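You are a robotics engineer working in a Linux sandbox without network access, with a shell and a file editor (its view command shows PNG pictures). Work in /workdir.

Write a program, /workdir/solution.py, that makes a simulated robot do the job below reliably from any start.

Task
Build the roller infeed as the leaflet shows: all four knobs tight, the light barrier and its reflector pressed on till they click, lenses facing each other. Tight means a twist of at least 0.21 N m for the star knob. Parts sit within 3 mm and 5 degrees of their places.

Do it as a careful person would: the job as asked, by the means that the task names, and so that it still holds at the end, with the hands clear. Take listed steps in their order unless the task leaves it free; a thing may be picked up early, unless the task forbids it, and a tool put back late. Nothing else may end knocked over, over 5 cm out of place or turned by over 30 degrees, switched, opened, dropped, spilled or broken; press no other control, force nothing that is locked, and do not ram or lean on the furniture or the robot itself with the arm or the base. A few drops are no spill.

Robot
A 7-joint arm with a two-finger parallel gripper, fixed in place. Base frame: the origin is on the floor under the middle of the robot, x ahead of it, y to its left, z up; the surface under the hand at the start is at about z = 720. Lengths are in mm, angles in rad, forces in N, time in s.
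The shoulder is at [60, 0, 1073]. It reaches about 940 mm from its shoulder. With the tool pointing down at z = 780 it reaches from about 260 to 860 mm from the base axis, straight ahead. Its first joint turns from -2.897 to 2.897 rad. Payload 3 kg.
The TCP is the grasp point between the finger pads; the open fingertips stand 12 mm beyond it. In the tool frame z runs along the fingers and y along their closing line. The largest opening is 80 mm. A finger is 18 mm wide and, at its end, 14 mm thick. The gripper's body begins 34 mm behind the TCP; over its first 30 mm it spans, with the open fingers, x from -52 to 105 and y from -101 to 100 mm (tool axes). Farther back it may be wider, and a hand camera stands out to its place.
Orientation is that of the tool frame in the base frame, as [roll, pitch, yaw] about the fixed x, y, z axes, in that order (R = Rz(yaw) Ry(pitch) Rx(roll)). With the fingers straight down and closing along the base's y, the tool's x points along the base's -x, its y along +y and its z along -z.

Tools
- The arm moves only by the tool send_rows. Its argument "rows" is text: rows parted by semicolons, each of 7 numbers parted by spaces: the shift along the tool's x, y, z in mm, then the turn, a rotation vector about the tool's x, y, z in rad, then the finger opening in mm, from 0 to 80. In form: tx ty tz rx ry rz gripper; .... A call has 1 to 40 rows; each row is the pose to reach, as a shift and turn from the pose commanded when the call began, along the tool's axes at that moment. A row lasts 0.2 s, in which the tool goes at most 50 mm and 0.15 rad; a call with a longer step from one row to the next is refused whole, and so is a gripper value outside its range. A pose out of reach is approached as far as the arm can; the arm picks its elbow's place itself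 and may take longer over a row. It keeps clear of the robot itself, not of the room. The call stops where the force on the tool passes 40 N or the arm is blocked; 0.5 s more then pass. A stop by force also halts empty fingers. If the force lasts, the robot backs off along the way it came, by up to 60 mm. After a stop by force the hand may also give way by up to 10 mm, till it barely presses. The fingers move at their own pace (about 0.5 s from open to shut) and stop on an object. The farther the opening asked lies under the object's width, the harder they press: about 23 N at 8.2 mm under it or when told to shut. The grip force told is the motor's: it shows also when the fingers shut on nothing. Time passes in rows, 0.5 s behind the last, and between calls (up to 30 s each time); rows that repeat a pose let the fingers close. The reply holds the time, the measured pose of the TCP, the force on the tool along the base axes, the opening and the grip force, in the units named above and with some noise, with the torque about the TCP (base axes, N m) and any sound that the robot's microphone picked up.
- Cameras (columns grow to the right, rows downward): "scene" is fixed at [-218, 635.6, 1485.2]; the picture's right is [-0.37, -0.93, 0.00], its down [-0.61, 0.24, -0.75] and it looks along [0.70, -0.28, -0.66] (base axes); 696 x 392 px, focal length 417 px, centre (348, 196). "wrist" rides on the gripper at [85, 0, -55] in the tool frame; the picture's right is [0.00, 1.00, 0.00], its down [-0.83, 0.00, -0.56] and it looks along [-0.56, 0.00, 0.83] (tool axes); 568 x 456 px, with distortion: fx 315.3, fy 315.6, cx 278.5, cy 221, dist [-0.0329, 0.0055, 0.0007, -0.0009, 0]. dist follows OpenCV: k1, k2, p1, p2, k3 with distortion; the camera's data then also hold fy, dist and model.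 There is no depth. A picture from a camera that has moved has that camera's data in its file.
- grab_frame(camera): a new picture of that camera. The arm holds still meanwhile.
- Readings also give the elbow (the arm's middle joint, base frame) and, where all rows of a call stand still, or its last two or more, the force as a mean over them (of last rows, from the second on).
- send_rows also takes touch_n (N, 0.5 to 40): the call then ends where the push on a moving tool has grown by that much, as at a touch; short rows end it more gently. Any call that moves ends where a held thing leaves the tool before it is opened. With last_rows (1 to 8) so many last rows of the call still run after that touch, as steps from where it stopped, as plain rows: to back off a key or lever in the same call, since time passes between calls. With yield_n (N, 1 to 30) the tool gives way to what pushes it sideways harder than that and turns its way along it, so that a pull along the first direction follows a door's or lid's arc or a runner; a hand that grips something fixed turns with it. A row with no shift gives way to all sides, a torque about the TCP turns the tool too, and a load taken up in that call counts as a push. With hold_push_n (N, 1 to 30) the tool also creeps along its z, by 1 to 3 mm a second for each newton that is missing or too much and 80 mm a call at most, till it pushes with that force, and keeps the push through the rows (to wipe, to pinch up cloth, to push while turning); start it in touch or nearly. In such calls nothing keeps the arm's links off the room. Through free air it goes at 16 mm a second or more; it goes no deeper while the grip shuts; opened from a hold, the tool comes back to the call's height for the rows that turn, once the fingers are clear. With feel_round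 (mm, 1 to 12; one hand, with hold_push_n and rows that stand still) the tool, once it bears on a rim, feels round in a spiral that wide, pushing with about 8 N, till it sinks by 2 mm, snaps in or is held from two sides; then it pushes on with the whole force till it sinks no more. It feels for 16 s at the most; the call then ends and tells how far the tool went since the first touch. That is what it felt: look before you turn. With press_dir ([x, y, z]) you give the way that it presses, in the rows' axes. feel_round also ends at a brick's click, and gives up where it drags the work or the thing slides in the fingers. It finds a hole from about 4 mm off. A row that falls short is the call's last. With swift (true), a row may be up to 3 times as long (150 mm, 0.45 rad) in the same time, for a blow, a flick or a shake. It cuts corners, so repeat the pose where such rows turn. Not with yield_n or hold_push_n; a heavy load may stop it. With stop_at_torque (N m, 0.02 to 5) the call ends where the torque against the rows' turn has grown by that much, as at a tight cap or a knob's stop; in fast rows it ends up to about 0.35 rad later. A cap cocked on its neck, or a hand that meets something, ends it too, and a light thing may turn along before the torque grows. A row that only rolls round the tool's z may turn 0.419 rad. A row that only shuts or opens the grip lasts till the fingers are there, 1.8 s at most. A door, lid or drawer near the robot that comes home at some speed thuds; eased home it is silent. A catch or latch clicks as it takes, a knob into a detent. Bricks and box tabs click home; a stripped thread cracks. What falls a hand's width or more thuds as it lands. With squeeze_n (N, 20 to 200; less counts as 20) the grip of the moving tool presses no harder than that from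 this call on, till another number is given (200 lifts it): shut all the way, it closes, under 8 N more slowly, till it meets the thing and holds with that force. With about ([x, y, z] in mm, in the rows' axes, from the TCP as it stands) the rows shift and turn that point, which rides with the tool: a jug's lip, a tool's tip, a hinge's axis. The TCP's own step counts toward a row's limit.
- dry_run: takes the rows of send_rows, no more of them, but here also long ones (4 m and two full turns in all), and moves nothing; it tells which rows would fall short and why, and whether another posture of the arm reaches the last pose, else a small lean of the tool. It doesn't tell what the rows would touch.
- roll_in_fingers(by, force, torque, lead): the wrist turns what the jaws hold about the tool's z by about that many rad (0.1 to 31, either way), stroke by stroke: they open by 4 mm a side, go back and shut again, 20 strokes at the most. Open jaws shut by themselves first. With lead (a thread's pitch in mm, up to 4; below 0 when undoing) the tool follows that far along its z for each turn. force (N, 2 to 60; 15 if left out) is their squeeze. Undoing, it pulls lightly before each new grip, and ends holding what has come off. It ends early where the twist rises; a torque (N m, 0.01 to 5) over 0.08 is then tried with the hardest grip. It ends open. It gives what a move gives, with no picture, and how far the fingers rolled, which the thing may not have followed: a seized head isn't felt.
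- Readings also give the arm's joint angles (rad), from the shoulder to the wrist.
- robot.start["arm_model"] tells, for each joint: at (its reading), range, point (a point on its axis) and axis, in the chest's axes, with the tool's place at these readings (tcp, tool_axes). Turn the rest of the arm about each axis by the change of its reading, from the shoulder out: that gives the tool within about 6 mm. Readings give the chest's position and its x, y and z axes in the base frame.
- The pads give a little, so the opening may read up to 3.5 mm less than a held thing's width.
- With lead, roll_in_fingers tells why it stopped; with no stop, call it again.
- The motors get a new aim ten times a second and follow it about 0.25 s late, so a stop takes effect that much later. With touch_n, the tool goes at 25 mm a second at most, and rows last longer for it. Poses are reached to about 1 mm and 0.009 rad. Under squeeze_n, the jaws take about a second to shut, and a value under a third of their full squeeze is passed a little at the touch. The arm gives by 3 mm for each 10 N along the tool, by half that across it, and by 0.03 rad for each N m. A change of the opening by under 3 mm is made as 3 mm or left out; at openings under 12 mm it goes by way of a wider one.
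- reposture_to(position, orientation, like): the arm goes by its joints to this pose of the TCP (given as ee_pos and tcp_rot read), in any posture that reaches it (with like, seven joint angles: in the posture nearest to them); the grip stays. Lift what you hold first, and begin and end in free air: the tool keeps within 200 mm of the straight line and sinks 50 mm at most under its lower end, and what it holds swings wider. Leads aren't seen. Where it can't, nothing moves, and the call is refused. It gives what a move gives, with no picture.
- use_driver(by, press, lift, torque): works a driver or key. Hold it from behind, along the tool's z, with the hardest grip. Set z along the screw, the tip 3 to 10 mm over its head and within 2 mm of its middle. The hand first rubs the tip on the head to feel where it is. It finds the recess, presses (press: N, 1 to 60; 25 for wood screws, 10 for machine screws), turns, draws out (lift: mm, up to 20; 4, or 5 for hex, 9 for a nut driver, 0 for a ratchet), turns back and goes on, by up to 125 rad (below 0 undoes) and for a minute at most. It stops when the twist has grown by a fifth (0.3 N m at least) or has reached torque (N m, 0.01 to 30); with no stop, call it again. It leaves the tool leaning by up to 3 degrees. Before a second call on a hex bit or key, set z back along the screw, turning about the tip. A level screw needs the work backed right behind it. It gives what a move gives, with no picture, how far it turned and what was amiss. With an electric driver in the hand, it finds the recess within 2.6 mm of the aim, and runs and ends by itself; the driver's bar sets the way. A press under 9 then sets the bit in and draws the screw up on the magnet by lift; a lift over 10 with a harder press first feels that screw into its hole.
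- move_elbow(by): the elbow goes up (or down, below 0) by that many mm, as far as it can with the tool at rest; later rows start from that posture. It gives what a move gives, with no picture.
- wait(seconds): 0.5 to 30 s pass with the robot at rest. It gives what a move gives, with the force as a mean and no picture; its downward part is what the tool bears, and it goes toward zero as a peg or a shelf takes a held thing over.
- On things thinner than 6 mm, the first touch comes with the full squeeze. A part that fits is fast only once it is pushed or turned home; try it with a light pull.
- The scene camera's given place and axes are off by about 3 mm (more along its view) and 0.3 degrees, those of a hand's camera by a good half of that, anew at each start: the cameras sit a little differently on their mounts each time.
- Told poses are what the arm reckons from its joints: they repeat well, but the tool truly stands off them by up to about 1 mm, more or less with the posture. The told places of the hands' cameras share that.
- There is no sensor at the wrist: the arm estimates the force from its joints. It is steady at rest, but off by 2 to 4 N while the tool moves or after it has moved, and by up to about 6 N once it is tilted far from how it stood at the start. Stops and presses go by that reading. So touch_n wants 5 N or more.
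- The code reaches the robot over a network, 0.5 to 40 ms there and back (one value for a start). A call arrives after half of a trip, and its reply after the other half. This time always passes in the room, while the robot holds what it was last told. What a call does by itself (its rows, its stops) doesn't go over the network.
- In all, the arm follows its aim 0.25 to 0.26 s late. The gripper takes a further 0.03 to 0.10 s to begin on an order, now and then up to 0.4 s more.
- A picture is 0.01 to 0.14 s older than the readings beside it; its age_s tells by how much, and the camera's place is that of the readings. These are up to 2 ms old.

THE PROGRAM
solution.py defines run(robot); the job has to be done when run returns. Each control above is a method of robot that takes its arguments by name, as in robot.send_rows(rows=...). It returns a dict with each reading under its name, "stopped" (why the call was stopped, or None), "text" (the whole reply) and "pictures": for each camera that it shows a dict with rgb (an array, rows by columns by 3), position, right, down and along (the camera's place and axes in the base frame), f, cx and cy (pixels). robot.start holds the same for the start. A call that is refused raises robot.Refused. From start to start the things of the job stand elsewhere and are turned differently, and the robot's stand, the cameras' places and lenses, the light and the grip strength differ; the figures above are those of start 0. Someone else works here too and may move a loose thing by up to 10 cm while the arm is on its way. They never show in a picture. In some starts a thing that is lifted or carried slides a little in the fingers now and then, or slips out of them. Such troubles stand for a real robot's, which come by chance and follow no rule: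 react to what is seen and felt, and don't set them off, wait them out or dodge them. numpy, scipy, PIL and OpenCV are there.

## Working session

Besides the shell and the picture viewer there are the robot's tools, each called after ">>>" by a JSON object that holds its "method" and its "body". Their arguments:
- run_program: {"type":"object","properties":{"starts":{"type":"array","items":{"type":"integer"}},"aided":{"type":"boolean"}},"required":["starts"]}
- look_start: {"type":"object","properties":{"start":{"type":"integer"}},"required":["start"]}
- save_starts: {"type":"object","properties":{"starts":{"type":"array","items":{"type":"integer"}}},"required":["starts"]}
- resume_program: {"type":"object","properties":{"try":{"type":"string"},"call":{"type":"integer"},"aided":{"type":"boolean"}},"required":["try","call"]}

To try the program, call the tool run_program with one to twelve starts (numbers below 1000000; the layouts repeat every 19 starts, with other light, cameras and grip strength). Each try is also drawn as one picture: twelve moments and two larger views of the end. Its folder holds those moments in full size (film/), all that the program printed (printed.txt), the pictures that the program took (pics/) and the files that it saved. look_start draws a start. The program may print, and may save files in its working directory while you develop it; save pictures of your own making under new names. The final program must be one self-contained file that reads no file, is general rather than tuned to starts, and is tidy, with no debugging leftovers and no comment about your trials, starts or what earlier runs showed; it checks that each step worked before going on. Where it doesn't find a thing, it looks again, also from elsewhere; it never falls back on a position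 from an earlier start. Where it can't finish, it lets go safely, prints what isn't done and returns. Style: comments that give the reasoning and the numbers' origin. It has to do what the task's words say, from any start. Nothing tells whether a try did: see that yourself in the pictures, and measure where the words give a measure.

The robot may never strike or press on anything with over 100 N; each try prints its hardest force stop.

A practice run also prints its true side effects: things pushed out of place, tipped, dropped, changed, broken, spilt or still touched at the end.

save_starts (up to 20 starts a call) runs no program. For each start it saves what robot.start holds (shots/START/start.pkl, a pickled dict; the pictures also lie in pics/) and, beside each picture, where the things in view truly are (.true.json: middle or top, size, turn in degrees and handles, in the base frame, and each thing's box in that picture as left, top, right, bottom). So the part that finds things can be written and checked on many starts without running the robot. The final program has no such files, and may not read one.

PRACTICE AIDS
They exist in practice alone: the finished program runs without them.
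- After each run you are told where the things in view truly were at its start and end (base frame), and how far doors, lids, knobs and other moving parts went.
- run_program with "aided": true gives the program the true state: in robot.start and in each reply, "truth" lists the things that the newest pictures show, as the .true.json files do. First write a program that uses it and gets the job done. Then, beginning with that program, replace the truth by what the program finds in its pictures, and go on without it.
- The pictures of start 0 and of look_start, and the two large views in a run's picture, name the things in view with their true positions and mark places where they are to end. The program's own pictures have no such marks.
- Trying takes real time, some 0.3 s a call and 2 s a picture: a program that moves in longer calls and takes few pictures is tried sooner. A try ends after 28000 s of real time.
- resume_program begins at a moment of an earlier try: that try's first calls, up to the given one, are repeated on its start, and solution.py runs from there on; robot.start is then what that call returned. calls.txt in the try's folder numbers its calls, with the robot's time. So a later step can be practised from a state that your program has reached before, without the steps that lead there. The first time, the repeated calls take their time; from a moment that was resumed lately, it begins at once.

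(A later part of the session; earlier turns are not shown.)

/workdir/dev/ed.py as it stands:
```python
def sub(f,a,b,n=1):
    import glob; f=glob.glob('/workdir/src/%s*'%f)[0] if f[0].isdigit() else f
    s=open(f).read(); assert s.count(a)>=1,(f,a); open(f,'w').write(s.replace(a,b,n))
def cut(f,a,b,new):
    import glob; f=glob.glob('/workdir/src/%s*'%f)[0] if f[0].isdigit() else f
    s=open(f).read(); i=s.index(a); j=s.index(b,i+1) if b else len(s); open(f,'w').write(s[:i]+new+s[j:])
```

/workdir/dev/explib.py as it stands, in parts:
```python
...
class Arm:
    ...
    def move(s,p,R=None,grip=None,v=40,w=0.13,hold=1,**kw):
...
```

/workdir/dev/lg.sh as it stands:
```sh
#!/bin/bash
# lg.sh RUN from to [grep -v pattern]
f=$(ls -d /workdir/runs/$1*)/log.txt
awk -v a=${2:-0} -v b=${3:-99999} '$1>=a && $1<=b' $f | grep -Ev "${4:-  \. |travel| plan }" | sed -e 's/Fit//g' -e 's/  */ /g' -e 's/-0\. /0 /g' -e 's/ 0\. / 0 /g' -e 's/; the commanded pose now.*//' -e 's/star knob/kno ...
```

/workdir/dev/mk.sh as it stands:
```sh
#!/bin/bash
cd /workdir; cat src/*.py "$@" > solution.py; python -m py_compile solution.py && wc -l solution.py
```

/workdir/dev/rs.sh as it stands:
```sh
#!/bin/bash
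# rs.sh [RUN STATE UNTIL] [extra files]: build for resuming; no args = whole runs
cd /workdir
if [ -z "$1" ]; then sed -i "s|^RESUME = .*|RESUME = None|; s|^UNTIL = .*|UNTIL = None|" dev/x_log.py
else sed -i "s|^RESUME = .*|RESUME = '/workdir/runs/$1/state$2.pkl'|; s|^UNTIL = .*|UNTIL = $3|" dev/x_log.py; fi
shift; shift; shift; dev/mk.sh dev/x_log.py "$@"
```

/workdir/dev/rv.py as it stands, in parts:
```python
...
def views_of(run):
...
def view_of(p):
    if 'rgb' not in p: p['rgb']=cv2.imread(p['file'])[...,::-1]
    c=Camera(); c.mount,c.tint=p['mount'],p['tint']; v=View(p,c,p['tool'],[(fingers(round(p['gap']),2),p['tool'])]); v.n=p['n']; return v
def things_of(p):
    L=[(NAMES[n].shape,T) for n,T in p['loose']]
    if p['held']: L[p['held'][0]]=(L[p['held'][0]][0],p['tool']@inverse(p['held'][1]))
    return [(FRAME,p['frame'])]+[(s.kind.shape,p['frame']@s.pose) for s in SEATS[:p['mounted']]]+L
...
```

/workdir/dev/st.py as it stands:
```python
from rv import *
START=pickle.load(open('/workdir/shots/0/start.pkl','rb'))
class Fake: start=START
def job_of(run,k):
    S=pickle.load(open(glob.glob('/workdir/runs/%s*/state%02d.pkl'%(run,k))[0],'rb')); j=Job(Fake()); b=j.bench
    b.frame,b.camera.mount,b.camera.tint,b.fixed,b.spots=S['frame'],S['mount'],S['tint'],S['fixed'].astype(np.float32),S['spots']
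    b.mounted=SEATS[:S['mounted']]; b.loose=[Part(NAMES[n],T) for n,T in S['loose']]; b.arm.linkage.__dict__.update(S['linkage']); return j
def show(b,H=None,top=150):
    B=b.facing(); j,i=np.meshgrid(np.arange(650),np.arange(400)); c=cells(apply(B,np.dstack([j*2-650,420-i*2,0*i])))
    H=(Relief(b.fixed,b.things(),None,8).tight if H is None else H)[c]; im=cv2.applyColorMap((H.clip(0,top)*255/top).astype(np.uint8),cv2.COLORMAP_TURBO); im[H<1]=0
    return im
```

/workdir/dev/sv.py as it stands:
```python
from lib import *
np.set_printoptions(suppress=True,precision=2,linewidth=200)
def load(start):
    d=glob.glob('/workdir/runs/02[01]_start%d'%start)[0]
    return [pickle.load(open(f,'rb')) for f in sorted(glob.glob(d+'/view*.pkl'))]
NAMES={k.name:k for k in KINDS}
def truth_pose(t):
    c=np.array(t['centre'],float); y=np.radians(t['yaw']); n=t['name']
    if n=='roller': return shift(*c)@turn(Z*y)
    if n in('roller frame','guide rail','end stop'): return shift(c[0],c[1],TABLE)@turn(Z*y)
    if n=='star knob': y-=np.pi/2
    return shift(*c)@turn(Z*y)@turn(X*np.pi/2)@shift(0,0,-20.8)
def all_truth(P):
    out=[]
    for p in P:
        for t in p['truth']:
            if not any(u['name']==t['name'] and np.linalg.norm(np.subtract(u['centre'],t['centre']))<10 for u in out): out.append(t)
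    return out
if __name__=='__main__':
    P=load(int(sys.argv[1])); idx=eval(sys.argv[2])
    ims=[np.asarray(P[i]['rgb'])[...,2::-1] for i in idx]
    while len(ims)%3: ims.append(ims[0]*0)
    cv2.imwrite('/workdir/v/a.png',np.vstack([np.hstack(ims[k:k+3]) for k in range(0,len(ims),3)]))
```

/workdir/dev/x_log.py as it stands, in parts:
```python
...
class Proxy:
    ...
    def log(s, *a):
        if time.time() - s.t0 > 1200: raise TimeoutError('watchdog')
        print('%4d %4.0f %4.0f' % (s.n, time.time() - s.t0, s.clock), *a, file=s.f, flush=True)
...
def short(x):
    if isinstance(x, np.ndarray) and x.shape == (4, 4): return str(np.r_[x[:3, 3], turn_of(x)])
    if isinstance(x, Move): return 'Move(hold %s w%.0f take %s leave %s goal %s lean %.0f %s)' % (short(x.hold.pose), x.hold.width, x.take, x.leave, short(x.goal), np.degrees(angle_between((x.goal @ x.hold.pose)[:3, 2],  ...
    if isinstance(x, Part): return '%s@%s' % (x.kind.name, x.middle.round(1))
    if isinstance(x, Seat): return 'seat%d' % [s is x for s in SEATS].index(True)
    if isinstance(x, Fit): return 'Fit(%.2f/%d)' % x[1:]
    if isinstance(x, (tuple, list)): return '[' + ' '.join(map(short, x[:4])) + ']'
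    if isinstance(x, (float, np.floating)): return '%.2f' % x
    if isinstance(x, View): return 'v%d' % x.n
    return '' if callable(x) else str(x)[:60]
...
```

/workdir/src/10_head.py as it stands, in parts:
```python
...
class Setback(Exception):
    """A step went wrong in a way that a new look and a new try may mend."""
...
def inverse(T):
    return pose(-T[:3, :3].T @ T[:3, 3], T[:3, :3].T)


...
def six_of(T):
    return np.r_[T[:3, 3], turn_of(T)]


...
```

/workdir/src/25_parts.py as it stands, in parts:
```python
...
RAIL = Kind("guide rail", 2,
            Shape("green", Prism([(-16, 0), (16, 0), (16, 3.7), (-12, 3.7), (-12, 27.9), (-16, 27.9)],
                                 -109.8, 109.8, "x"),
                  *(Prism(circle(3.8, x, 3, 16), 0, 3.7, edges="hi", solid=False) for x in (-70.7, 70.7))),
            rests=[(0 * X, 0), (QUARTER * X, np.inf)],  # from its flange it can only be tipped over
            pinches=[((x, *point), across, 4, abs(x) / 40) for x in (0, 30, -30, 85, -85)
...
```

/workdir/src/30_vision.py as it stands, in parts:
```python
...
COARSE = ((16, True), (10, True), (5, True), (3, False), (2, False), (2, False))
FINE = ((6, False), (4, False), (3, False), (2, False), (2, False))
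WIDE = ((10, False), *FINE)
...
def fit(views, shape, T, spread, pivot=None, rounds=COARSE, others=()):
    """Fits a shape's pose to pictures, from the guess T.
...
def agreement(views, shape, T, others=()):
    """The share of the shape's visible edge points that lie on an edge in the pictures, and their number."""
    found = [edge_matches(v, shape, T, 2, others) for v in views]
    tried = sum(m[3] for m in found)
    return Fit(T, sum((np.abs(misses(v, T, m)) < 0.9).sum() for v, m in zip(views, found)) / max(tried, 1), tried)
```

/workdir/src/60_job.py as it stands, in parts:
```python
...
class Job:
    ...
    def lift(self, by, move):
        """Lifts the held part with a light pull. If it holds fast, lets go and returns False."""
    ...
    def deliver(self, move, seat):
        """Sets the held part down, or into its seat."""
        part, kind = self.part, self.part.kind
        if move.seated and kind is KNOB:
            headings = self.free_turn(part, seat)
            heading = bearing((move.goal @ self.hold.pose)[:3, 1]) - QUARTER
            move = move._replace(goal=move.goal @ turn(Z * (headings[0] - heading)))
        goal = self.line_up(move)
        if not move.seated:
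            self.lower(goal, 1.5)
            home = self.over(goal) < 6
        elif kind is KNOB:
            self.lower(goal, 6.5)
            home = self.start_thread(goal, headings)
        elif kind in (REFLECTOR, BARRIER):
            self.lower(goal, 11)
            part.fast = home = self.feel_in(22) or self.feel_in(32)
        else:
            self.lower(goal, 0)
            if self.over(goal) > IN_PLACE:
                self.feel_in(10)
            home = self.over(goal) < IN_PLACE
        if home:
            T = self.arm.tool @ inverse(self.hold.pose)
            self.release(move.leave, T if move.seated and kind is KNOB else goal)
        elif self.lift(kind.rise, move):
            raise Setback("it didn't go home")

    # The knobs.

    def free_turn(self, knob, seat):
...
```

```bash
cd /workdir; W=210 dev/lg.sh 045_start119 455 476 "travel|review" | sed 's/Move(hold/(/' | head -30; cd dev; python rv.py 045_start119 "[465,470]" 1.2
```

```text
455 . send 6 [530.2, 414.6, 846.8] F [-0.8, 0.5, 0.2] Tz 0.01 gap 45.6 q3 0.40 
455 === FILL seat11 knob
455 plan [[] seat11]  
455 plan [[knob@[547.6 -15.1 734.1] knob@[668.2 65.8 734.1]] seat11] -> [knob@[547.6 -15.1 734.1] ( [ 0 4. 35. 1.21 -1.21 1.21] w31 take 47.0 leave 47 goal [585.51 59.95 734.1 1.56 -0.21 -0.21] lean 0 s
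455 plan [[knob@[547.6 -15.1 734.1]] seat11] -> [knob@[547.6 -15.1 734.1] ( [ 0 4. 35. 1.21 -1.21 1.21] w31 take 47.0 leave 47 goal [585.51 59.95 734.1 1.56 -0.21 -0.21] lean 0 stop)] 
456 . send 14 [538.6, -27.4, 837.7] F [-1.3, -0.7, 0.2] Tz -0.03 gap 45.6 q3 0.03 
457 . send 3 [538.6, -27.3, 837.7] F [-1.3, -0.8, 0.2] Tz -0.03 gap 79.4 q3 0.02 
458 confirm [knob@[547.4 -14.8 734.1] [v458]] -> True [(0.84/93) (0.84/93)]x8 moved [-0.17 0 -0.13 0 -0.01 0 ] truth off [-0.6 1.2 -0.9] yaw 44.0 tilt 90
458 plan [[knob@[547.4 -14.8 734.1]] seat11] -> [knob@[547.4 -14.8 734.1] ( [ 0 4. 35. 1.21 -1.21 1.21] w31 take 47.0 leave 47 goal [585.73 59.89 734.1 1.56 -0.22 -0.22] lean 0 stop)] 
459 . send 3 [538.3, -24.7, 772.7] F [-1.0, -0.8, -0.4] Tz 0.04 gap 46.7 q3 0.04 
460 confirm [knob@[547.5 -14.7 734.1] [v458 v460]] -> True [(0.82/214) (0.77/124)]x8 moved [ 0.02 0 -0.12 0 0. 0 ] truth off [-0.5 1.3 -0.9] yaw 44.0 tilt 90
461 . send 9 {'touch_n': 8} [537.5, -24.1, 738.1] F [-0.3, -0.4, 1.5] Tz 0.03 gap 46.7 q3 0.03 
462 . send 3 {'squeeze_n': 200} [537.5, -24.0, 738.1] F [-0.3, -0.4, 1.4] Tz 0.03 gap 30.8 q3 0.03 
463 . send 4 {'touch_n': 12} [537.5, -24.3, 752.2] F [-0.5, 0.0, -0.4] Tz -0.06 gap 30.8 q3 0.03 
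463 lift [14 ( [ 0 4. 35. 1.21 -1.21 1.21] w31 take 47.0 leave 47 goal [585.73 59.89 734.1 1.56 -0.22 -0.22] lean 0 stop)] -> True 
464 . send 6 [577.1, 26.9, 755.5] F [-1.1, -2.0, 1.6] Tz 0.1 gap 30.8 q3 0.13 
465 see_hold [v465]  [(0.70/110) (0.67/111)]x12 slid [-0.47 0.59 -0.81 0 0 0. ] truth off [-0.5 1.7 -0.7] yaw 125.0 tilt 90
466 . send 3 {'touch_n': 15} [577.3, 26.6, 748.1] F [-0.8, 0.1, 9.5] Tz 0.1 gap 30.8 q3 0.13 
467 see_hold [v467]  [(0.68/110) (0.68/111)]x12 slid [ 0.21 -0.08 0.36 0 0 0. ] truth off [-0.3 1.2 -0.5] yaw 144.0 tilt 90
468 . send 2 {'touch_n': 15} [577.3, 26.6, 748.0] F [-2.0, -1.5, 11.9] Tz 0.11 gap 30.8 q3 0.13 
469 see_hold [v469]  [(0.69/110) (0.68/111)]x12 slid [-0.03 0.04 -0.06 0 0 0. ] truth off [-0.4 1.2 -0.6] yaw 143.0 tilt 90
470 . send 2 {'touch_n': 15} [577.2, 26.6, 747.9] F [-4.5, -1.8, 16.4] Tz 0.09 gap 30.8 q3 0.13 
471 see_hold [v471]  [(0.69/110) (0.68/111)]x12 slid [-0.01 -0.02 -0.03 0 0 0. ] truth off [-0.4 1.3 -0.6] yaw -174.0 tilt 90
472 . send 2 {'touch_n': 15} [577.3, 26.6, 748.0] F [-6.8, -1.9, 21.5] Tz 0.15 gap 30.8 q3 0.13 
473 . send 9 {'touch_n': 6} [577.7, 26.7, 748.1] F [-3.7, 0.6, 4.2] Tz 0.18 gap 30.8 q3 0.13 stopped in row 3: touch
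474 . send 9 {'touch_n': 6} [577.5, 26.8, 748.3] F [-2.6, -0.8, 1.7] Tz 0.16 gap 30.8 q3 0.14 stopped in row 3: touch
474 lower [[585.73 59.89 734.1 1.56 -0.22 -0.22] 1.50]  off [ 0.72 10.81 -0.68 0 0 0 ]
475 . send 3 {'touch_n': 12} [577.3, 25.9, 754.8] F [-1.5, -0.4, -1.5] Tz 0.23 gap 30.8 q3 0.15 
475 lift [7 ( [ 0 4. 35. 1.21 -1.21 1.21] w31 take 47.0 leave 47 goal [585.73 59.89 734.1 1.56 -0.22 -0.22] lean 0 stop)] -> True 
475 plan [[knob@[580.6 39.6 751.3]] seat11 0] -> [knob@[580.6 39.6 751.3] ( [ 0.54 3.47 34.75 1.22 -1.21 1.2 ] w31 take None leave 47 goal [585.73 59.89 734.1 1.56 -0.22 -0.22] lean 0 stop)] 
```

View /workdir/v/a.png

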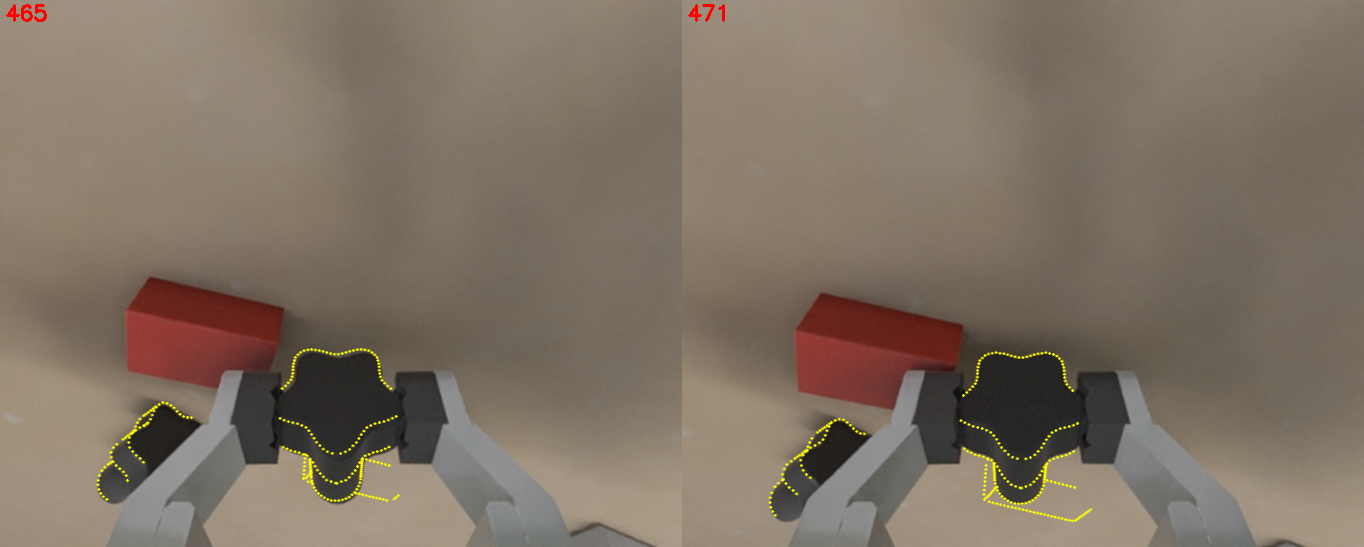

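```bash
cd /workdir/dev; cat > /tmp/e.py <<'EOF'
from ed import *
sub('60', '''        elif self.lift(kind.rise, move):
            raise Setback("it didn't go home")
''', '''        elif self.lift(kind.rise, move):
            if not move.seated:  # something unforeseen lies there
                self.blocked.append(goal @ self.hold.pose)
            raise Setback("it didn't go home")
''')
EOF
PYTHONPATH=. python /tmp/e.py; cd ..; sed -i 's/s.t0 > 1200/s.t0 > 2400/' dev/x_log.py; rm -rf src_bak_045; cp -r src src_bak_045; dev/rs.sh
```

```text
2291 solution.py
```

>>> {"method": "run_program", "body": {"starts": [123,124,125,126,127,128,129,130], "aided": true}}

```text
start 123: the simulator could not run this start; take another

start 124: the program ran to its end; ended at 1569 s after 761 calls; force stops 0; side effects: none; picture: runs/046_start124/film.png
truly, at the start (base frame, mm): roller frame middle [522.0, 370.0, 748.0], turned 124.0 degrees; roller middle [183.0, 463.0, 741.0], turned 51.0 degrees; roller middle [215.0, 502.0, 741.0], turned 51.0 degrees; roller middle [246.0, 541.0, 741.0], turned 51.0 degrees; roller middle [277.0, 580.0, 741.0], turned 51.0 degrees; roller middle [309.0, 619.0, 741.0], turned 51.0 degrees; roller middle [340.0, 658.0, 741.0], turned 51.0 degrees; guide rail middle [344.0, 326.0, 734.0], turned 131.0 degrees; guide rail middle [312.0, 242.0, 734.0], turned -51.0 degrees; end stop middle [808.0, 169.0, 753.0], turned -67.0 degrees; star knob middle [451.0, 99.0, 735.0], turned 115.0 degrees; star knob middle [627.0, -14.0, 735.0], turned 136.0 degrees; star knob middle [740.0, 284.0, 735.0], turned -106.0 degrees; star knob middle [494.0, 159.0, 735.0], turned -89.0 degrees; light barrier middle [691.0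, 112.0, 730.0], turned -131.0 degrees; reflector middle [570.0, 90.0, 728.0], turned 41.0 degrees
truly, at the end (base frame, mm): roller frame middle [522.0, 370.0, 748.0], turned 124.0 degrees; roller middle [464.0, 454.0, 757.0], turned -56.0 degrees; roller middle [518.0, 376.0, 757.0], turned -56.0 degrees; roller middle [597.0, 260.0, 757.0], turned -56.0 degrees; roller middle [570.0, 299.0, 757.0], turned 124.0 degrees; roller middle [545.0, 337.0, 757.0], turned -56.0 degrees; roller middle [491.0, 415.0, 757.0], turned -56.0 degrees; guide rail middle [483.0, 297.0, 780.0], turned 124.0 degrees; guide rail middle [605.0, 379.0, 780.0], turned -56.0 degrees; end stop middle [442.0, 486.0, 765.0], turned -56.0 degrees; star knob middle [519.0, 237.0, 791.0], turned 143.0 degrees; star knob middle [439.0, 352.0, 791.0], turned -170.0 degrees; star knob middle [648.0, 322.0, 791.0], turned -32.0 degrees; star knob middle [566.0, 439.0, 791.0], turned -170.0 degrees; light barrier middle [520.0, 512.0, 787.0], turned 124.0 degrees; reflector middle [390.0, 423.0, 787.0], turned 124.0 degrees
roller: the part slipped out of the fingers
light barrier: it isn't where it was
The roller infeed is built.
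calls 761 real 1219 sim 1569 {'grab': 98, 'send': 888, 'repo': 6}

start 125: the program ran to its end; ended at 1580 s after 811 calls; force stops 0; side effects: none; picture: runs/046_start125/film.png
truly, at the start (base frame, mm): roller frame middle [551.0, 421.0, 748.0], turned -49.0 degrees; roller middle [184.0, 452.0, 741.0], turned 36.0 degrees; roller middle [224.0, 482.0, 741.0], turned 36.0 degrees; roller middle [264.0, 512.0, 741.0], turned 36.0 degrees; roller middle [304.0, 541.0, 741.0], turned 36.0 degrees; roller middle [345.0, 571.0, 741.0], turned 36.0 degrees; roller middle [473.0, 703.0, 735.0], turned -113.0 degrees; guide rail middle [424.0, 323.0, 734.0], turned -41.0 degrees; guide rail middle [377.0, 274.0, 734.0], turned 142.0 degrees; end stop middle [744.0, 21.0, 753.0], turned 152.0 degrees; star knob middle [472.0, 157.0, 735.0], turned 51.0 degrees; star knob middle [808.0, 188.0, 735.0], turned 47.0 degrees; star knob middle [560.0, 155.0, 735.0], turned 165.0 degrees; star knob middle [553.0, 37.0, 735.0], turned 167.0 degrees; light barrier middle [745.0, 313.0, 730.0], turned -4.0 degrees; reflector middle [613.0, 108.0, 728.0], turned 59.0 degrees
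truly, at the end (base frame, mm): roller frame middle [551.0, 421.0, 748.0], turned -49.0 degrees; roller middle [619.0, 345.0, 757.0], turned -49.0 degrees; roller middle [587.0, 380.0, 757.0], turned -49.0 degrees; roller middle [556.0, 415.0, 757.0], turned -49.0 degrees; roller middle [494.0, 486.0, 757.0], turned -49.0 degrees; roller middle [463.0, 521.0, 757.0], turned -49.0 degrees; roller middle [526.0, 451.0, 757.0], turned -49.0 degrees; guide rail middle [582.0, 499.0, 780.0], turned -49.0 degrees; guide rail middle [470.0, 402.0, 780.0], turned 131.0 degrees; end stop middle [643.0, 315.0, 765.0], turned 131.0 degrees; star knob middle [514.0, 345.0, 791.0], turned -96.0 degrees; star knob middle [629.0, 448.0, 791.0], turned -167.0 degrees; star knob middle [536.0, 554.0, 791.0], turned 170.0 degrees; star knob middle [420.0, 452.0, 791.0], turned -152.0 degrees; light barrier middle [570.0, 280.0, 787.0], turned -49.0 degrees; reflector middle [689.0, 384.0, 787.0], turned -49.0 degrees
guide rail: it didn't go home
guide rail: it didn't go home
guide rail: it didn't go home
star knob: it isn't where it was
The roller infeed is built.
calls 811 real 1278 sim 1580 {'grab': 107, 'send': 942, 'repo': 5}

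start 126: the program ran to its end; ended at 1521 s after 777 calls; force stops 0; side effects: none; picture: runs/046_start126/film.png
truly, at the start (base frame, mm): roller frame middle [554.0, 433.0, 748.0], turned -42.0 degrees; roller middle [218.0, 448.0, 741.0], turned 46.0 degrees; roller middle [253.0, 484.0, 741.0], turned 46.0 degrees; roller middle [288.0, 520.0, 741.0], turned 46.0 degrees; roller middle [323.0, 555.0, 741.0], turned 46.0 degrees; roller middle [358.0, 591.0, 741.0], turned 46.0 degrees; roller middle [393.0, 627.0, 741.0], turned 46.0 degrees; guide rail middle [474.0, 267.0, 734.0], turned -48.0 degrees; guide rail middle [346.0, 266.0, 734.0], turned 137.0 degrees; end stop middle [791.0, 185.0, 753.0], turned -144.0 degrees; star knob middle [590.0, 115.0, 735.0], turned 23.0 degrees; star knob middle [602.0, 46.0, 735.0], turned -139.0 degrees; star knob middle [633.0, 205.0, 735.0], turned -64.0 degrees; star knob middle [717.0, 304.0, 735.0], turned 32.0 degrees; light barrier middle [688.0, 245.0, 730.0], turned 16.0 degrees; reflector middle [700.0, 137.0, 728.0], turned 144.0 degrees
truly, at the end (base frame, mm): roller frame middle [554.0, 433.0, 748.0], turned -42.0 degrees; roller middle [630.0, 364.0, 757.0], turned -42.0 degrees; roller middle [595.0, 396.0, 757.0], turned -42.0 degrees; roller middle [560.0, 428.0, 757.0], turned -42.0 degrees; roller middle [525.0, 459.0, 757.0], turned -42.0 degrees; roller middle [456.0, 523.0, 757.0], turned -42.0 degrees; roller middle [490.0, 491.0, 757.0], turned -42.0 degrees; guide rail middle [575.0, 515.0, 780.0], turned -42.0 degrees; guide rail middle [476.0, 405.0, 780.0], turned 138.0 degrees; end stop middle [659.0, 339.0, 765.0], turned -42.0 degrees; star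 knob middle [525.0, 354.0, 791.0], turned -171.0 degrees; star knob middle [524.0, 563.0, 791.0], turned -155.0 degrees; star knob middle [421.0, 448.0, 791.0], turned -120.0 degrees; star knob middle [629.0, 468.0, 791.0], turned -132.0 degrees; light barrier middle [589.0, 295.0, 787.0], turned -42.0 degrees; reflector middle [695.0, 412.0, 787.0], turned -42.0 degrees
star knob: the part slipped out of the fingers
reflector: the part slipped out of the fingers
The roller infeed is built.
calls 777 real 1192 sim 1521 {'grab': 104, 'send': 848, 'repo': 5}

start 127: the program ran to its end; ended at 1642 s after 823 calls; force stops 0; side effects: none; picture: runs/046_start127/film.png
truly, at the start (base frame, mm): roller frame middle [497.0, 300.0, 748.0], turned -44.0 degrees; roller middle [152.0, 279.0, 735.0], turned 63.0 degrees; roller middle [188.0, 397.0, 741.0], turned 36.0 degrees; roller middle [228.0, 426.0, 741.0], turned 36.0 degrees; roller middle [269.0, 455.0, 741.0], turned 36.0 degrees; roller middle [310.0, 485.0, 741.0], turned 36.0 degrees; roller middle [431.0, 600.0, 735.0], turned -159.0 degrees; guide rail middle [386.0, 218.0, 734.0], turned -46.0 degrees; guide rail middle [380.0, 142.0, 734.0], turned 133.0 degrees; end stop middle [595.0, 22.0, 753.0], turned -85.0 degrees; star knob middle [709.0, -44.0, 735.0], turned 71.0 degrees; star knob middle [778.0, 122.0, 735.0], turned -122.0 degrees; star knob middle [770.0, 261.0, 735.0], turned -30.0 degrees; star knob middle [626.0, 130.0, 735.0], turned -78.0 degrees; light barrier middle [499.0, -14.0, 730.0], turned 25.0 degrees; reflector middle [697.0, 188.0, 728.0], turned 167.0 degrees
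truly, at the end (base frame, mm): roller frame middle [497.0, 300.0, 748.0], turned -44.0 degrees; roller middle [536.0, 262.0, 757.0], turned -44.0 degrees; roller middle [502.0, 295.0, 757.0], turned -44.0 degrees; roller middle [468.0, 327.0, 757.0], turned -44.0 degrees; roller middle [435.0, 361.0, 757.0], turned -44.0 degrees; roller middle [402.0, 393.0, 757.0], turned -44.0 degrees; roller middle [570.0, 228.0, 757.0], turned 135.0 degrees; guide rail middle [521.0, 380.0, 780.0], turned -44.0 degrees; guide rail middle [417.0, 274.0, 780.0], turned 135.0 degrees; end stop middle [597.0, 201.0, 765.0], turned -44.0 degrees; star knob middle [474.0, 432.0, 791.0], turned 25.0 degrees; star knob middle [465.0, 223.0, 791.0], turned 149.0 degrees; star knob middle [365.0, 320.0, 791.0], turned -85.0 degrees; star knob middle [572.0, 333.0, 791.0], turned -171.0 degrees; light barrier middle [526.0, 161.0, 787.0], turned -44.0 degrees; reflector middle [637.0, 274.0, 787.0], turned -44.0 degrees
roller: the hand met something on its way down
roller: the hand met something on its way down
roller: the hand met something on its way down
The roller infeed is built.
calls 823 real 1260 sim 1642 {'grab': 115, 'send': 901, 'repo': 8}

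start 128: the program ran to its end; ended at 1475 s after 743 calls; force stops 0; side effects: none; picture: runs/046_start128/film.png
truly, at the start (base frame, mm): roller frame middle [461.0, 493.0, 748.0], turned -47.0 degrees; roller middle [144.0, 542.0, 741.0], turned 48.0 degrees; roller middle [177.0, 579.0, 741.0], turned 48.0 degrees; roller middle [210.0, 616.0, 741.0], turned 48.0 degrees; roller middle [244.0, 653.0, 741.0], turned 48.0 degrees; roller middle [277.0, 691.0, 741.0], turned 48.0 degrees; roller middle [310.0, 728.0, 741.0], turned 48.0 degrees; guide rail middle [342.0, 403.0, 734.0], turned -50.0 degrees; guide rail middle [327.0, 307.0, 734.0], turned 136.0 degrees; end stop middle [728.0, 360.0, 753.0], turned 17.0 degrees; star knob middle [620.0, 348.0, 735.0], turned -134.0 degrees; star knob middle [566.0, 178.0, 735.0], turned -66.0 degrees; star knob middle [729.0, 189.0, 735.0], turned -172.0 degrees; star knob middle [495.0, 157.0, 735.0], turned -55.0 degrees; light barrier middle [595.0, 261.0, 730.0], turned 32.0 degrees; reflector middle [461.0, 277.0, 728.0], turned 33.0 degrees
truly, at the end (base frame, mm): roller frame middle [460.0, 492.0, 748.0], turned -46.0 degrees; roller middle [530.0, 419.0, 757.0], turned -46.0 degrees; roller middle [498.0, 453.0, 757.0], turned -46.0 degrees; roller middle [466.0, 488.0, 757.0], turned -46.0 degrees; roller middle [401.0, 556.0, 757.0], turned 134.0 degrees; roller middle [368.0, 589.0, 757.0], turned -46.0 degrees; roller middle [433.0, 521.0, 757.0], turned -46.0 degrees; guide rail middle [487.0, 572.0, 780.0], turned -46.0 degrees; guide rail middle [380.0, 470.0, 780.0], turned 134.0 degrees; end stop middle [557.0, 390.0, 765.0], turned -46.0 degrees; star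 knob middle [439.0, 625.0, 791.0], turned 170.0 degrees; star knob middle [536.0, 522.0, 791.0], turned -164.0 degrees; star knob middle [427.0, 417.0, 791.0], turned 53.0 degrees; star knob middle [328.0, 517.0, 791.0], turned -113.0 degrees; light barrier middle [484.0, 352.0, 787.0], turned -47.0 degrees; reflector middle [599.0, 461.0, 787.0], turned -46.0 degrees
roller: the part slipped out of the fingers
reflector: it isn't where it was
The roller infeed is built.
calls 743 real 1157 sim 1475 {'grab': 108, 'send': 807, 'repo': 5}

start 129: the program ran to its end; ended at 1467 s after 748 calls; force stops 0; side effects: none; picture: runs/046_start129/film.png
truly, at the start (base frame, mm): roller frame middle [450.0, 450.0, 748.0], turned -44.0 degrees; roller middle [75.0, 492.0, 741.0], turned 38.0 degrees; roller middle [114.0, 523.0, 741.0], turned 38.0 degrees; roller middle [153.0, 554.0, 741.0], turned 38.0 degrees; roller middle [193.0, 585.0, 741.0], turned 38.0 degrees; roller middle [346.0, 696.0, 735.0], turned 27.0 degrees; roller middle [271.0, 646.0, 741.0], turned 38.0 degrees; guide rail middle [311.0, 385.0, 734.0], turned -50.0 degrees; guide rail middle [243.0, 343.0, 734.0], turned -43.0 degrees; end stop middle [586.0, 202.0, 753.0], turned 155.0 degrees; star knob middle [515.0, 233.0, 735.0], turned -99.0 degrees; star knob middle [397.0, 218.0, 735.0], turned 166.0 degrees; star knob middle [656.0, 155.0, 735.0], turned 41.0 degrees; star knob middle [553.0, 73.0, 735.0], turned 91.0 degrees; light barrier middle [717.0, 314.0, 730.0], turned 57.0 degrees; reflector middle [494.0, 119.0, 728.0], turned 93.0 degrees
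truly, at the end (base frame, mm): roller frame middle [450.0, 450.0, 748.0], turned -44.0 degrees; roller middle [523.0, 380.0, 757.0], turned -44.0 degrees; roller middle [489.0, 412.0, 757.0], turned -44.0 degrees; roller middle [455.0, 445.0, 757.0], turned -44.0 degrees; roller middle [422.0, 478.0, 757.0], turned -44.0 degrees; roller middle [387.0, 510.0, 757.0], turned -44.0 degrees; roller middle [354.0, 544.0, 757.0], turned -44.0 degrees; guide rail middle [473.0, 532.0, 780.0], turned -44.0 degrees; guide rail middle [370.0, 425.0, 780.0], turned 136.0 degrees; end stop middle [551.0, 353.0, 765.0], turned 136.0 degrees; star knob middle [525.0, 484.0, 791.0], turned -163.0 degrees; star knob middle [317.0, 470.0, 791.0], turned -109.0 degrees; star knob middle [420.0, 373.0, 791.0], turned -18.0 degrees; star knob middle [425.0, 582.0, 791.0], turned 29.0 degrees; light barrier middle [480.0, 312.0, 787.0], turned -44.0 degrees; reflector middle [589.0, 426.0, 787.0], turned -44.0 degrees
The roller infeed is built.
calls 748 real 1124 sim 1467 {'grab': 95, 'send': 801, 'repo': 6}

start 130: the program ran to its end; ended at 1524 s after 757 calls; force stops 0; side effects: none; picture: runs/046_start130/film.png
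truly, at the start (base frame, mm): roller frame middle [492.0, 477.0, 748.0], turned -41.0 degrees; roller middle [108.0, 508.0, 735.0], turned -143.0 degrees; roller middle [195.0, 591.0, 741.0], turned 39.0 degrees; roller middle [234.0, 622.0, 741.0], turned 39.0 degrees; roller middle [273.0, 654.0, 741.0], turned 39.0 degrees; roller middle [312.0, 685.0, 741.0], turned 39.0 degrees; roller middle [351.0, 717.0, 741.0], turned 39.0 degrees; guide rail middle [336.0, 422.0, 734.0], turned -40.0 degrees; guide rail middle [286.0, 350.0, 734.0], turned 131.0 degrees; end stop middle [647.0, 329.0, 753.0], turned 134.0 degrees; star knob middle [436.0, 201.0, 735.0], turned -44.0 degrees; star knob middle [530.0, 145.0, 735.0], turned 179.0 degrees; star knob middle [579.0, 209.0, 735.0], turned -22.0 degrees; star knob middle [604.0, 96.0, 735.0], turned 34.0 degrees; light barrier middle [497.0, 271.0, 730.0], turned -92.0 degrees; reflector middle [678.0, 227.0, 728.0], turned -76.0 degrees
truly, at the end (base frame, mm): roller frame middle [492.0, 477.0, 748.0], turned -41.0 degrees; roller middle [534.0, 442.0, 757.0], turned -41.0 degrees; roller middle [497.0, 473.0, 757.0], turned -41.0 degrees; roller middle [462.0, 503.0, 757.0], turned -41.0 degrees; roller middle [427.0, 534.0, 757.0], turned -41.0 degrees; roller middle [391.0, 565.0, 757.0], turned -41.0 degrees; roller middle [569.0, 411.0, 757.0], turned 140.0 degrees; guide rail middle [510.0, 559.0, 780.0], turned -41.0 degrees; guide rail middle [415.0, 447.0, 780.0], turned 139.0 degrees; end stop middle [599.0, 385.0, 765.0], turned 139.0 degrees; star knob middle [460.0, 606.0, 791.0], turned -47.0 degrees; star knob middle [566.0, 514.0, 791.0], turned -96.0 degrees; star knob middle [358.0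, 490.0, 791.0], turned -149.0 degrees; star knob middle [467.0, 399.0, 791.0], turned 13.0 degrees; light barrier middle [530.0, 340.0, 787.0], turned -41.0 degrees; reflector middle [633.0, 460.0, 787.0], turned -40.0 degrees
roller: the part slipped out of the fingers
The roller infeed is built.
calls 757 real 1139 sim 1524 {'grab': 98, 'send': 809, 'repo': 6}
```

```bash
cd /workdir; n=$(grep "FILL seat7" runs/046_start125/log.txt | awk '{print $1}'); W=170 dev/lg.sh 046_start125 $n $((n+62)) "travel|review|plan|  \. send [0-9]* \[|repo" | sed 's/Move(hold.*)//' | head -44
```

```text
175 confirm [end stop@[645. 315.3 764.6] [v175]] -> True [(0.91/247) (0.92/247)]x7 moved [-0.04 0.49 0 0 0 0 ] truth off [ 1. 0.3 -0.4] yaw 131.0 tilt 0
175 === FILL seat7 guide rail
176 . send 16 [438.3, 312.3, 837.5] F [1.3, -0.2, -1.0] Tz -0.12 gap 33.9 q3 0.01 
177 . send 3 [438.4, 312.3, 837.5] F [1.3, -0.2, -1.0] Tz -0.12 gap 79.6 q3 0.01 
178 confirm [guide rail@[424.5 322.8 733.9] [v178]] -> True [(0.77/411) (0.88/401)]x9 moved [-0.66 -0.34 0 0 0 0 ] truth off [ 0.5 -0.2 -0.1] yaw -41.0 tilt 0
179 . send 3 [415.1, 312.3, 774.9] F [0.0, 0.7, 0.5] Tz 0.04 gap 20.0 q3 0.04 
180 confirm [guide rail@[424.2 322.7 733.9] [v178 v180]] -> True [(0.96/738) (0.96/342)]x9 moved [-0.11 -0.22 0 0 0 0 ] truth off [ 0.2 -0.3 -0.1] yaw -41.0 tilt 0
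181 . send 9 {'touch_n': 8} [415.1, 312.3, 740.4] F [0.5, 0.6, 1.1] Tz 0.08 gap 20.0 q3 0.03 
182 . send 3 {'squeeze_n': 200} [415.1, 312.5, 739.9] F [0.4, 0.0, 0.5] Tz -0.05 gap 3.7 q3 0.03 
183 . send 4 {'touch_n': 12} [414.7, 312.2, 753.5] F [-0.3, 0.5, -2.2] Tz -0.18 gap 3.7 q3 0.04 
183 lift [14 ] -> True 
184 . send 17 [571.2, 488.9, 834.6] F [-0.1, -0.3, -1.8] Tz -0.18 gap 3.7 q3 0.03 
185 see_hold [v185]  [(0.92/265) (0.96/266)]x2 slid [-0.88 -0.01 -1.17 0 0. 0 ] truth off [-0.7 0.7 0.3] yaw -49.0 tilt 0
185 frame_in [v185] -> [551.47 420.82 719.87 0 0 -0.85] [(0.83/749) (0.83/749)]x1 d [-0.93 0.15 0.1 1.69 -1.38 1.08]
186 . send 6 {'touch_n': 15} [571.6, 489.0, 799.9] F [0.6, -0.3, -0.6] Tz 0.07 gap 3.7 q3 0.03 
187 see_hold [v187]  [(0.93/265) (0.96/266)]x2 slid [-0.09 0.27 -0.07 0 0 0. ] truth off [-0.6 0.7 0.7] yaw -49.0 tilt 0
187 frame_in [v187] -> [551.28 420.95 719.91 0 0 -0.85] [(0.83/718) (0.83/718)]x1 d [-1.16 0.09 0.15 0.12 -1.75 2.62]
188 . send 2 {'touch_n': 15} [571.4, 489.0, 799.3] F [1.2, -0.3, 0.0] Tz 0.08 gap 3.7 q3 0.04 
189 . send 11 {'touch_n': 6} [571.2, 489.6, 785.6] F [0.4, 1.4, 1.8] Tz 0.03 gap 3.7 q3 0.04 stopped in row 10: touch
189 lower [[581. 499.17 765.86 0 0 -0.85] 0]  off [-0.08 0.06 0.57 0 -0.01 0 ]
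190 . send 3 [571.2, 489.5, 785.6] F [0.5, 1.2, 1.7] Tz 0.03 gap 19.8 q3 0.04 
191 . send 6 [571.3, 489.7, 820.2] F [1.9, 0.1, -1.8] Tz -0.17 gap 19.8 q3 0.04 
192 confirm [guide rail@[581.8 499. 779.8] [v192]] -> True [(0.97/343) (0.92/341)]x7 moved [ 0.69 0.54 0 0. 0 0 ] truth off [-0.2 0 -0.2] yaw -49.0 tilt 0
192 === FILL seat8 guide rail
193 . send 9 [391.1, 262.5, 837.6] F [1.4, 1.3, 1.1] Tz 0.01 gap 19.8 q3 0.07 
194 . send 3 [391.1, 262.9, 837.8] F [0.6, 1.4, 0.4] Tz 0.03 gap 79.6 q3 0.07 
195 confirm [guide rail@[376.8 273.5 733.9] [v195]] -> True [(0.92/409) (0.87/401)]x9 moved [ 0.6 0.19 0 0 0. 0 ] truth off [-0.2 -0.5 -0.1] yaw 142.0 tilt 0
196 . send 3 [385.5, 284.5, 775.2] F [-0.3, 1.0, -0.7] Tz -0.05 gap 19.8 q3 0.06 
197 confirm [guide rail@[382. 268.7 736.8] [v195 v197]] -> True [(0.65/743) (0.85/477)]x9 moved [-7.07 0.2 2.86 -0.03 0 0 ] truth off [ 5. -5.3 2.8] yaw 142.0 tilt 0
198 . send 9 {'touch_n': 8} [390.4, 279.7, 743.1] F [0.9, -0.8, 1.1] Tz 0.11 gap 19.8 q3 0.05 
199 . send 3 {'squeeze_n': 200} [390.4, 279.7, 743.6] F [1.0, -0.4, 2.5] Tz 0.04 gap 3.7 q3 0.05 
200 . send 4 {'touch_n': 12} [390.7, 279.7, 757.4] F [-0.4, -0.4, -2.3] Tz 0.03 gap 3.7 q3 0.07 
200 lift [14 ] -> True 
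201 . send 12 [481.5, 410.2, 835.0] F [0.3, -0.2, -1.2] Tz -0.12 gap 3.7 q3 0.06 
202 see_hold [v202]  [(0.80/272) (0.83/265)]x2 slid [1.89 0.17 2.59 0 0.01 0 ] truth off [ 6.2 -7.7 0.5] yaw 131.0 tilt 0
202 frame_in [v202] -> [551.7 420.74 720.22 0 0 -0.85] [(0.71/721) (0.71/721)]x1 d [-0.72 0.26 0.45 1.99 -2.33 -0.43]
203 . send 5 {'touch_n': 15} [479.4, 412.2, 803.6] F [0.0, -0.5, -0.1] Tz 0.08 gap 3.7 q3 0.06 
204 see_hold [v204]  [(0.83/271) (0.82/266)]x2 slid [ 0.16 0.03 0.24 0 0. 0 ] truth off [ 6.2 -7.8 -0.1] yaw 131.0 tilt 0
204 frame_in [v204] -> [551.99 421.02 720.33 0 0 -0.85] [(0.76/697) (0.76/697)]x1 d [-0.75 0.67 0.56 1.02 -1.42 -1.95]
205 . send 2 {'touch_n': 15} [480.4, 412.6, 803.4] F [1.0, -0.7, -0.4] Tz -0.07 gap 3.7 q3 0.07 
206 . send 11 {'touch_n': 6} [480.7, 412.7, 798.7] F [1.4, 0.4, 1.7] Tz 0.06 gap 3.7 q3 0.07 stopped in row 5: touch
207 . send 9 {'touch_n': 6} [480.2, 412.4, 798.7] F [1.4, -0.9, 2.5] Tz 0.15 gap 3.7 q3 0.07 stopped in row 3: touch
207 lower [[470.45 401.85 766.13 0 0 2.29] 0]  off [-0.65 -0.03 9.96 0 0 0 ]
208 . send 3 {'hold_push_n': 10, 'feel_round': 3} [478.7, 415.0, 798.3] F [-1.3, -1.4, 6.5] Tz 0.12 gap 3.7 q3 0.10 
```

```bash
cd /workdir; grep -n "search\|FILL" runs/046_start127/log.txt | sed 's/  */ /g' | cut -c1-70 | head -10
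```

```text
44: 52 150 62 === FILL seat0 roller
72: 68 169 110 === FILL seat1 roller
101: 85 184 136 === FILL seat2 roller
131: 102 204 163 === FILL seat3 roller
161: 119 222 191 === FILL seat4 roller
192: 138 246 229 === FILL seat5 roller
243: 166 281 282 search [[252.84 578.66 735. ]] -> None 
272: 182 299 313 search [[252.9 577.93 735.01]] -> None 
299: 197 315 347 search [[253.02 577.76 735.02]] -> None 
329: 213 334 379 === FILL seat6 end stop
```

```bash
cd /workdir/dev; cat > t68.py <<'EOF'
from st import *
A=views_of('046_start125'); p=A[197]; vs=[view_of(A[195]),view_of(p)]; th=things_of(p)
k=min((i for i,t in enumerate(th) if t[0] is RAIL.shape),key=lambda i:np.linalg.norm(th[i][1][:2,3]-[377,273])); T=th[k][1]; others=th[:k]+th[k+1:]
print(T[:3,3])
for name,sp,r in (('free',(8,8,4,.05,.05,.3),WIDE),('free',(8,8,4,.05,.05,.3),COARSE),('flat',(8,8,.02,.0003,.0003,.3),WIDE),('flat',(8,8,.02,.0003,.0003,.3),COARSE),('kept',(1,1,.02,.0003,.0003,.03),FINE[1:])):
    f=fit(vs,RAIL.shape,T,sp,rounds=r,others=others); print(name,f[1:],six_of(inverse(T)@f.pose).round(2),[agreement([v],RAIL.shape,f.pose,others)[1:] for v in vs])
EOF
python t68.py | sed 's/np.float64//g'; python rv.py 046_start125 "[197,204]" 1.3
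```

```text
[376.79 273.54 720.  ]
free ((0.6473755047106325), 743) [-0.39  0.39  1.43 -0.03  0.02 -0.  ] [((0.4430693069306931), 404), ((0.8908554572271387), 339)]
free ((0.6700913242009132), 876) [-7.07  0.2   2.86 -0.03 -0.   -0.  ] [((0.45363408521303256), 399), ((0.8511530398322851), 477)]
flat ((0.5183673469387755), 735) [-0.11  0.98 -0.   -0.    0.   -0.  ] [((0.2194513715710723), 401), ((0.8772455089820359), 334)]
flat ((0.5170068027210885), 735) [-0.11  0.98 -0.   -0.    0.   -0.  ] [((0.2194513715710723), 401), ((0.874251497005988), 334)]
kept ((0.5306122448979592), 735) [-0.09  0.95 -0.   -0.    0.   -0.  ] [((0.2543640897755611), 401), ((0.8622754491017964), 334)]
```

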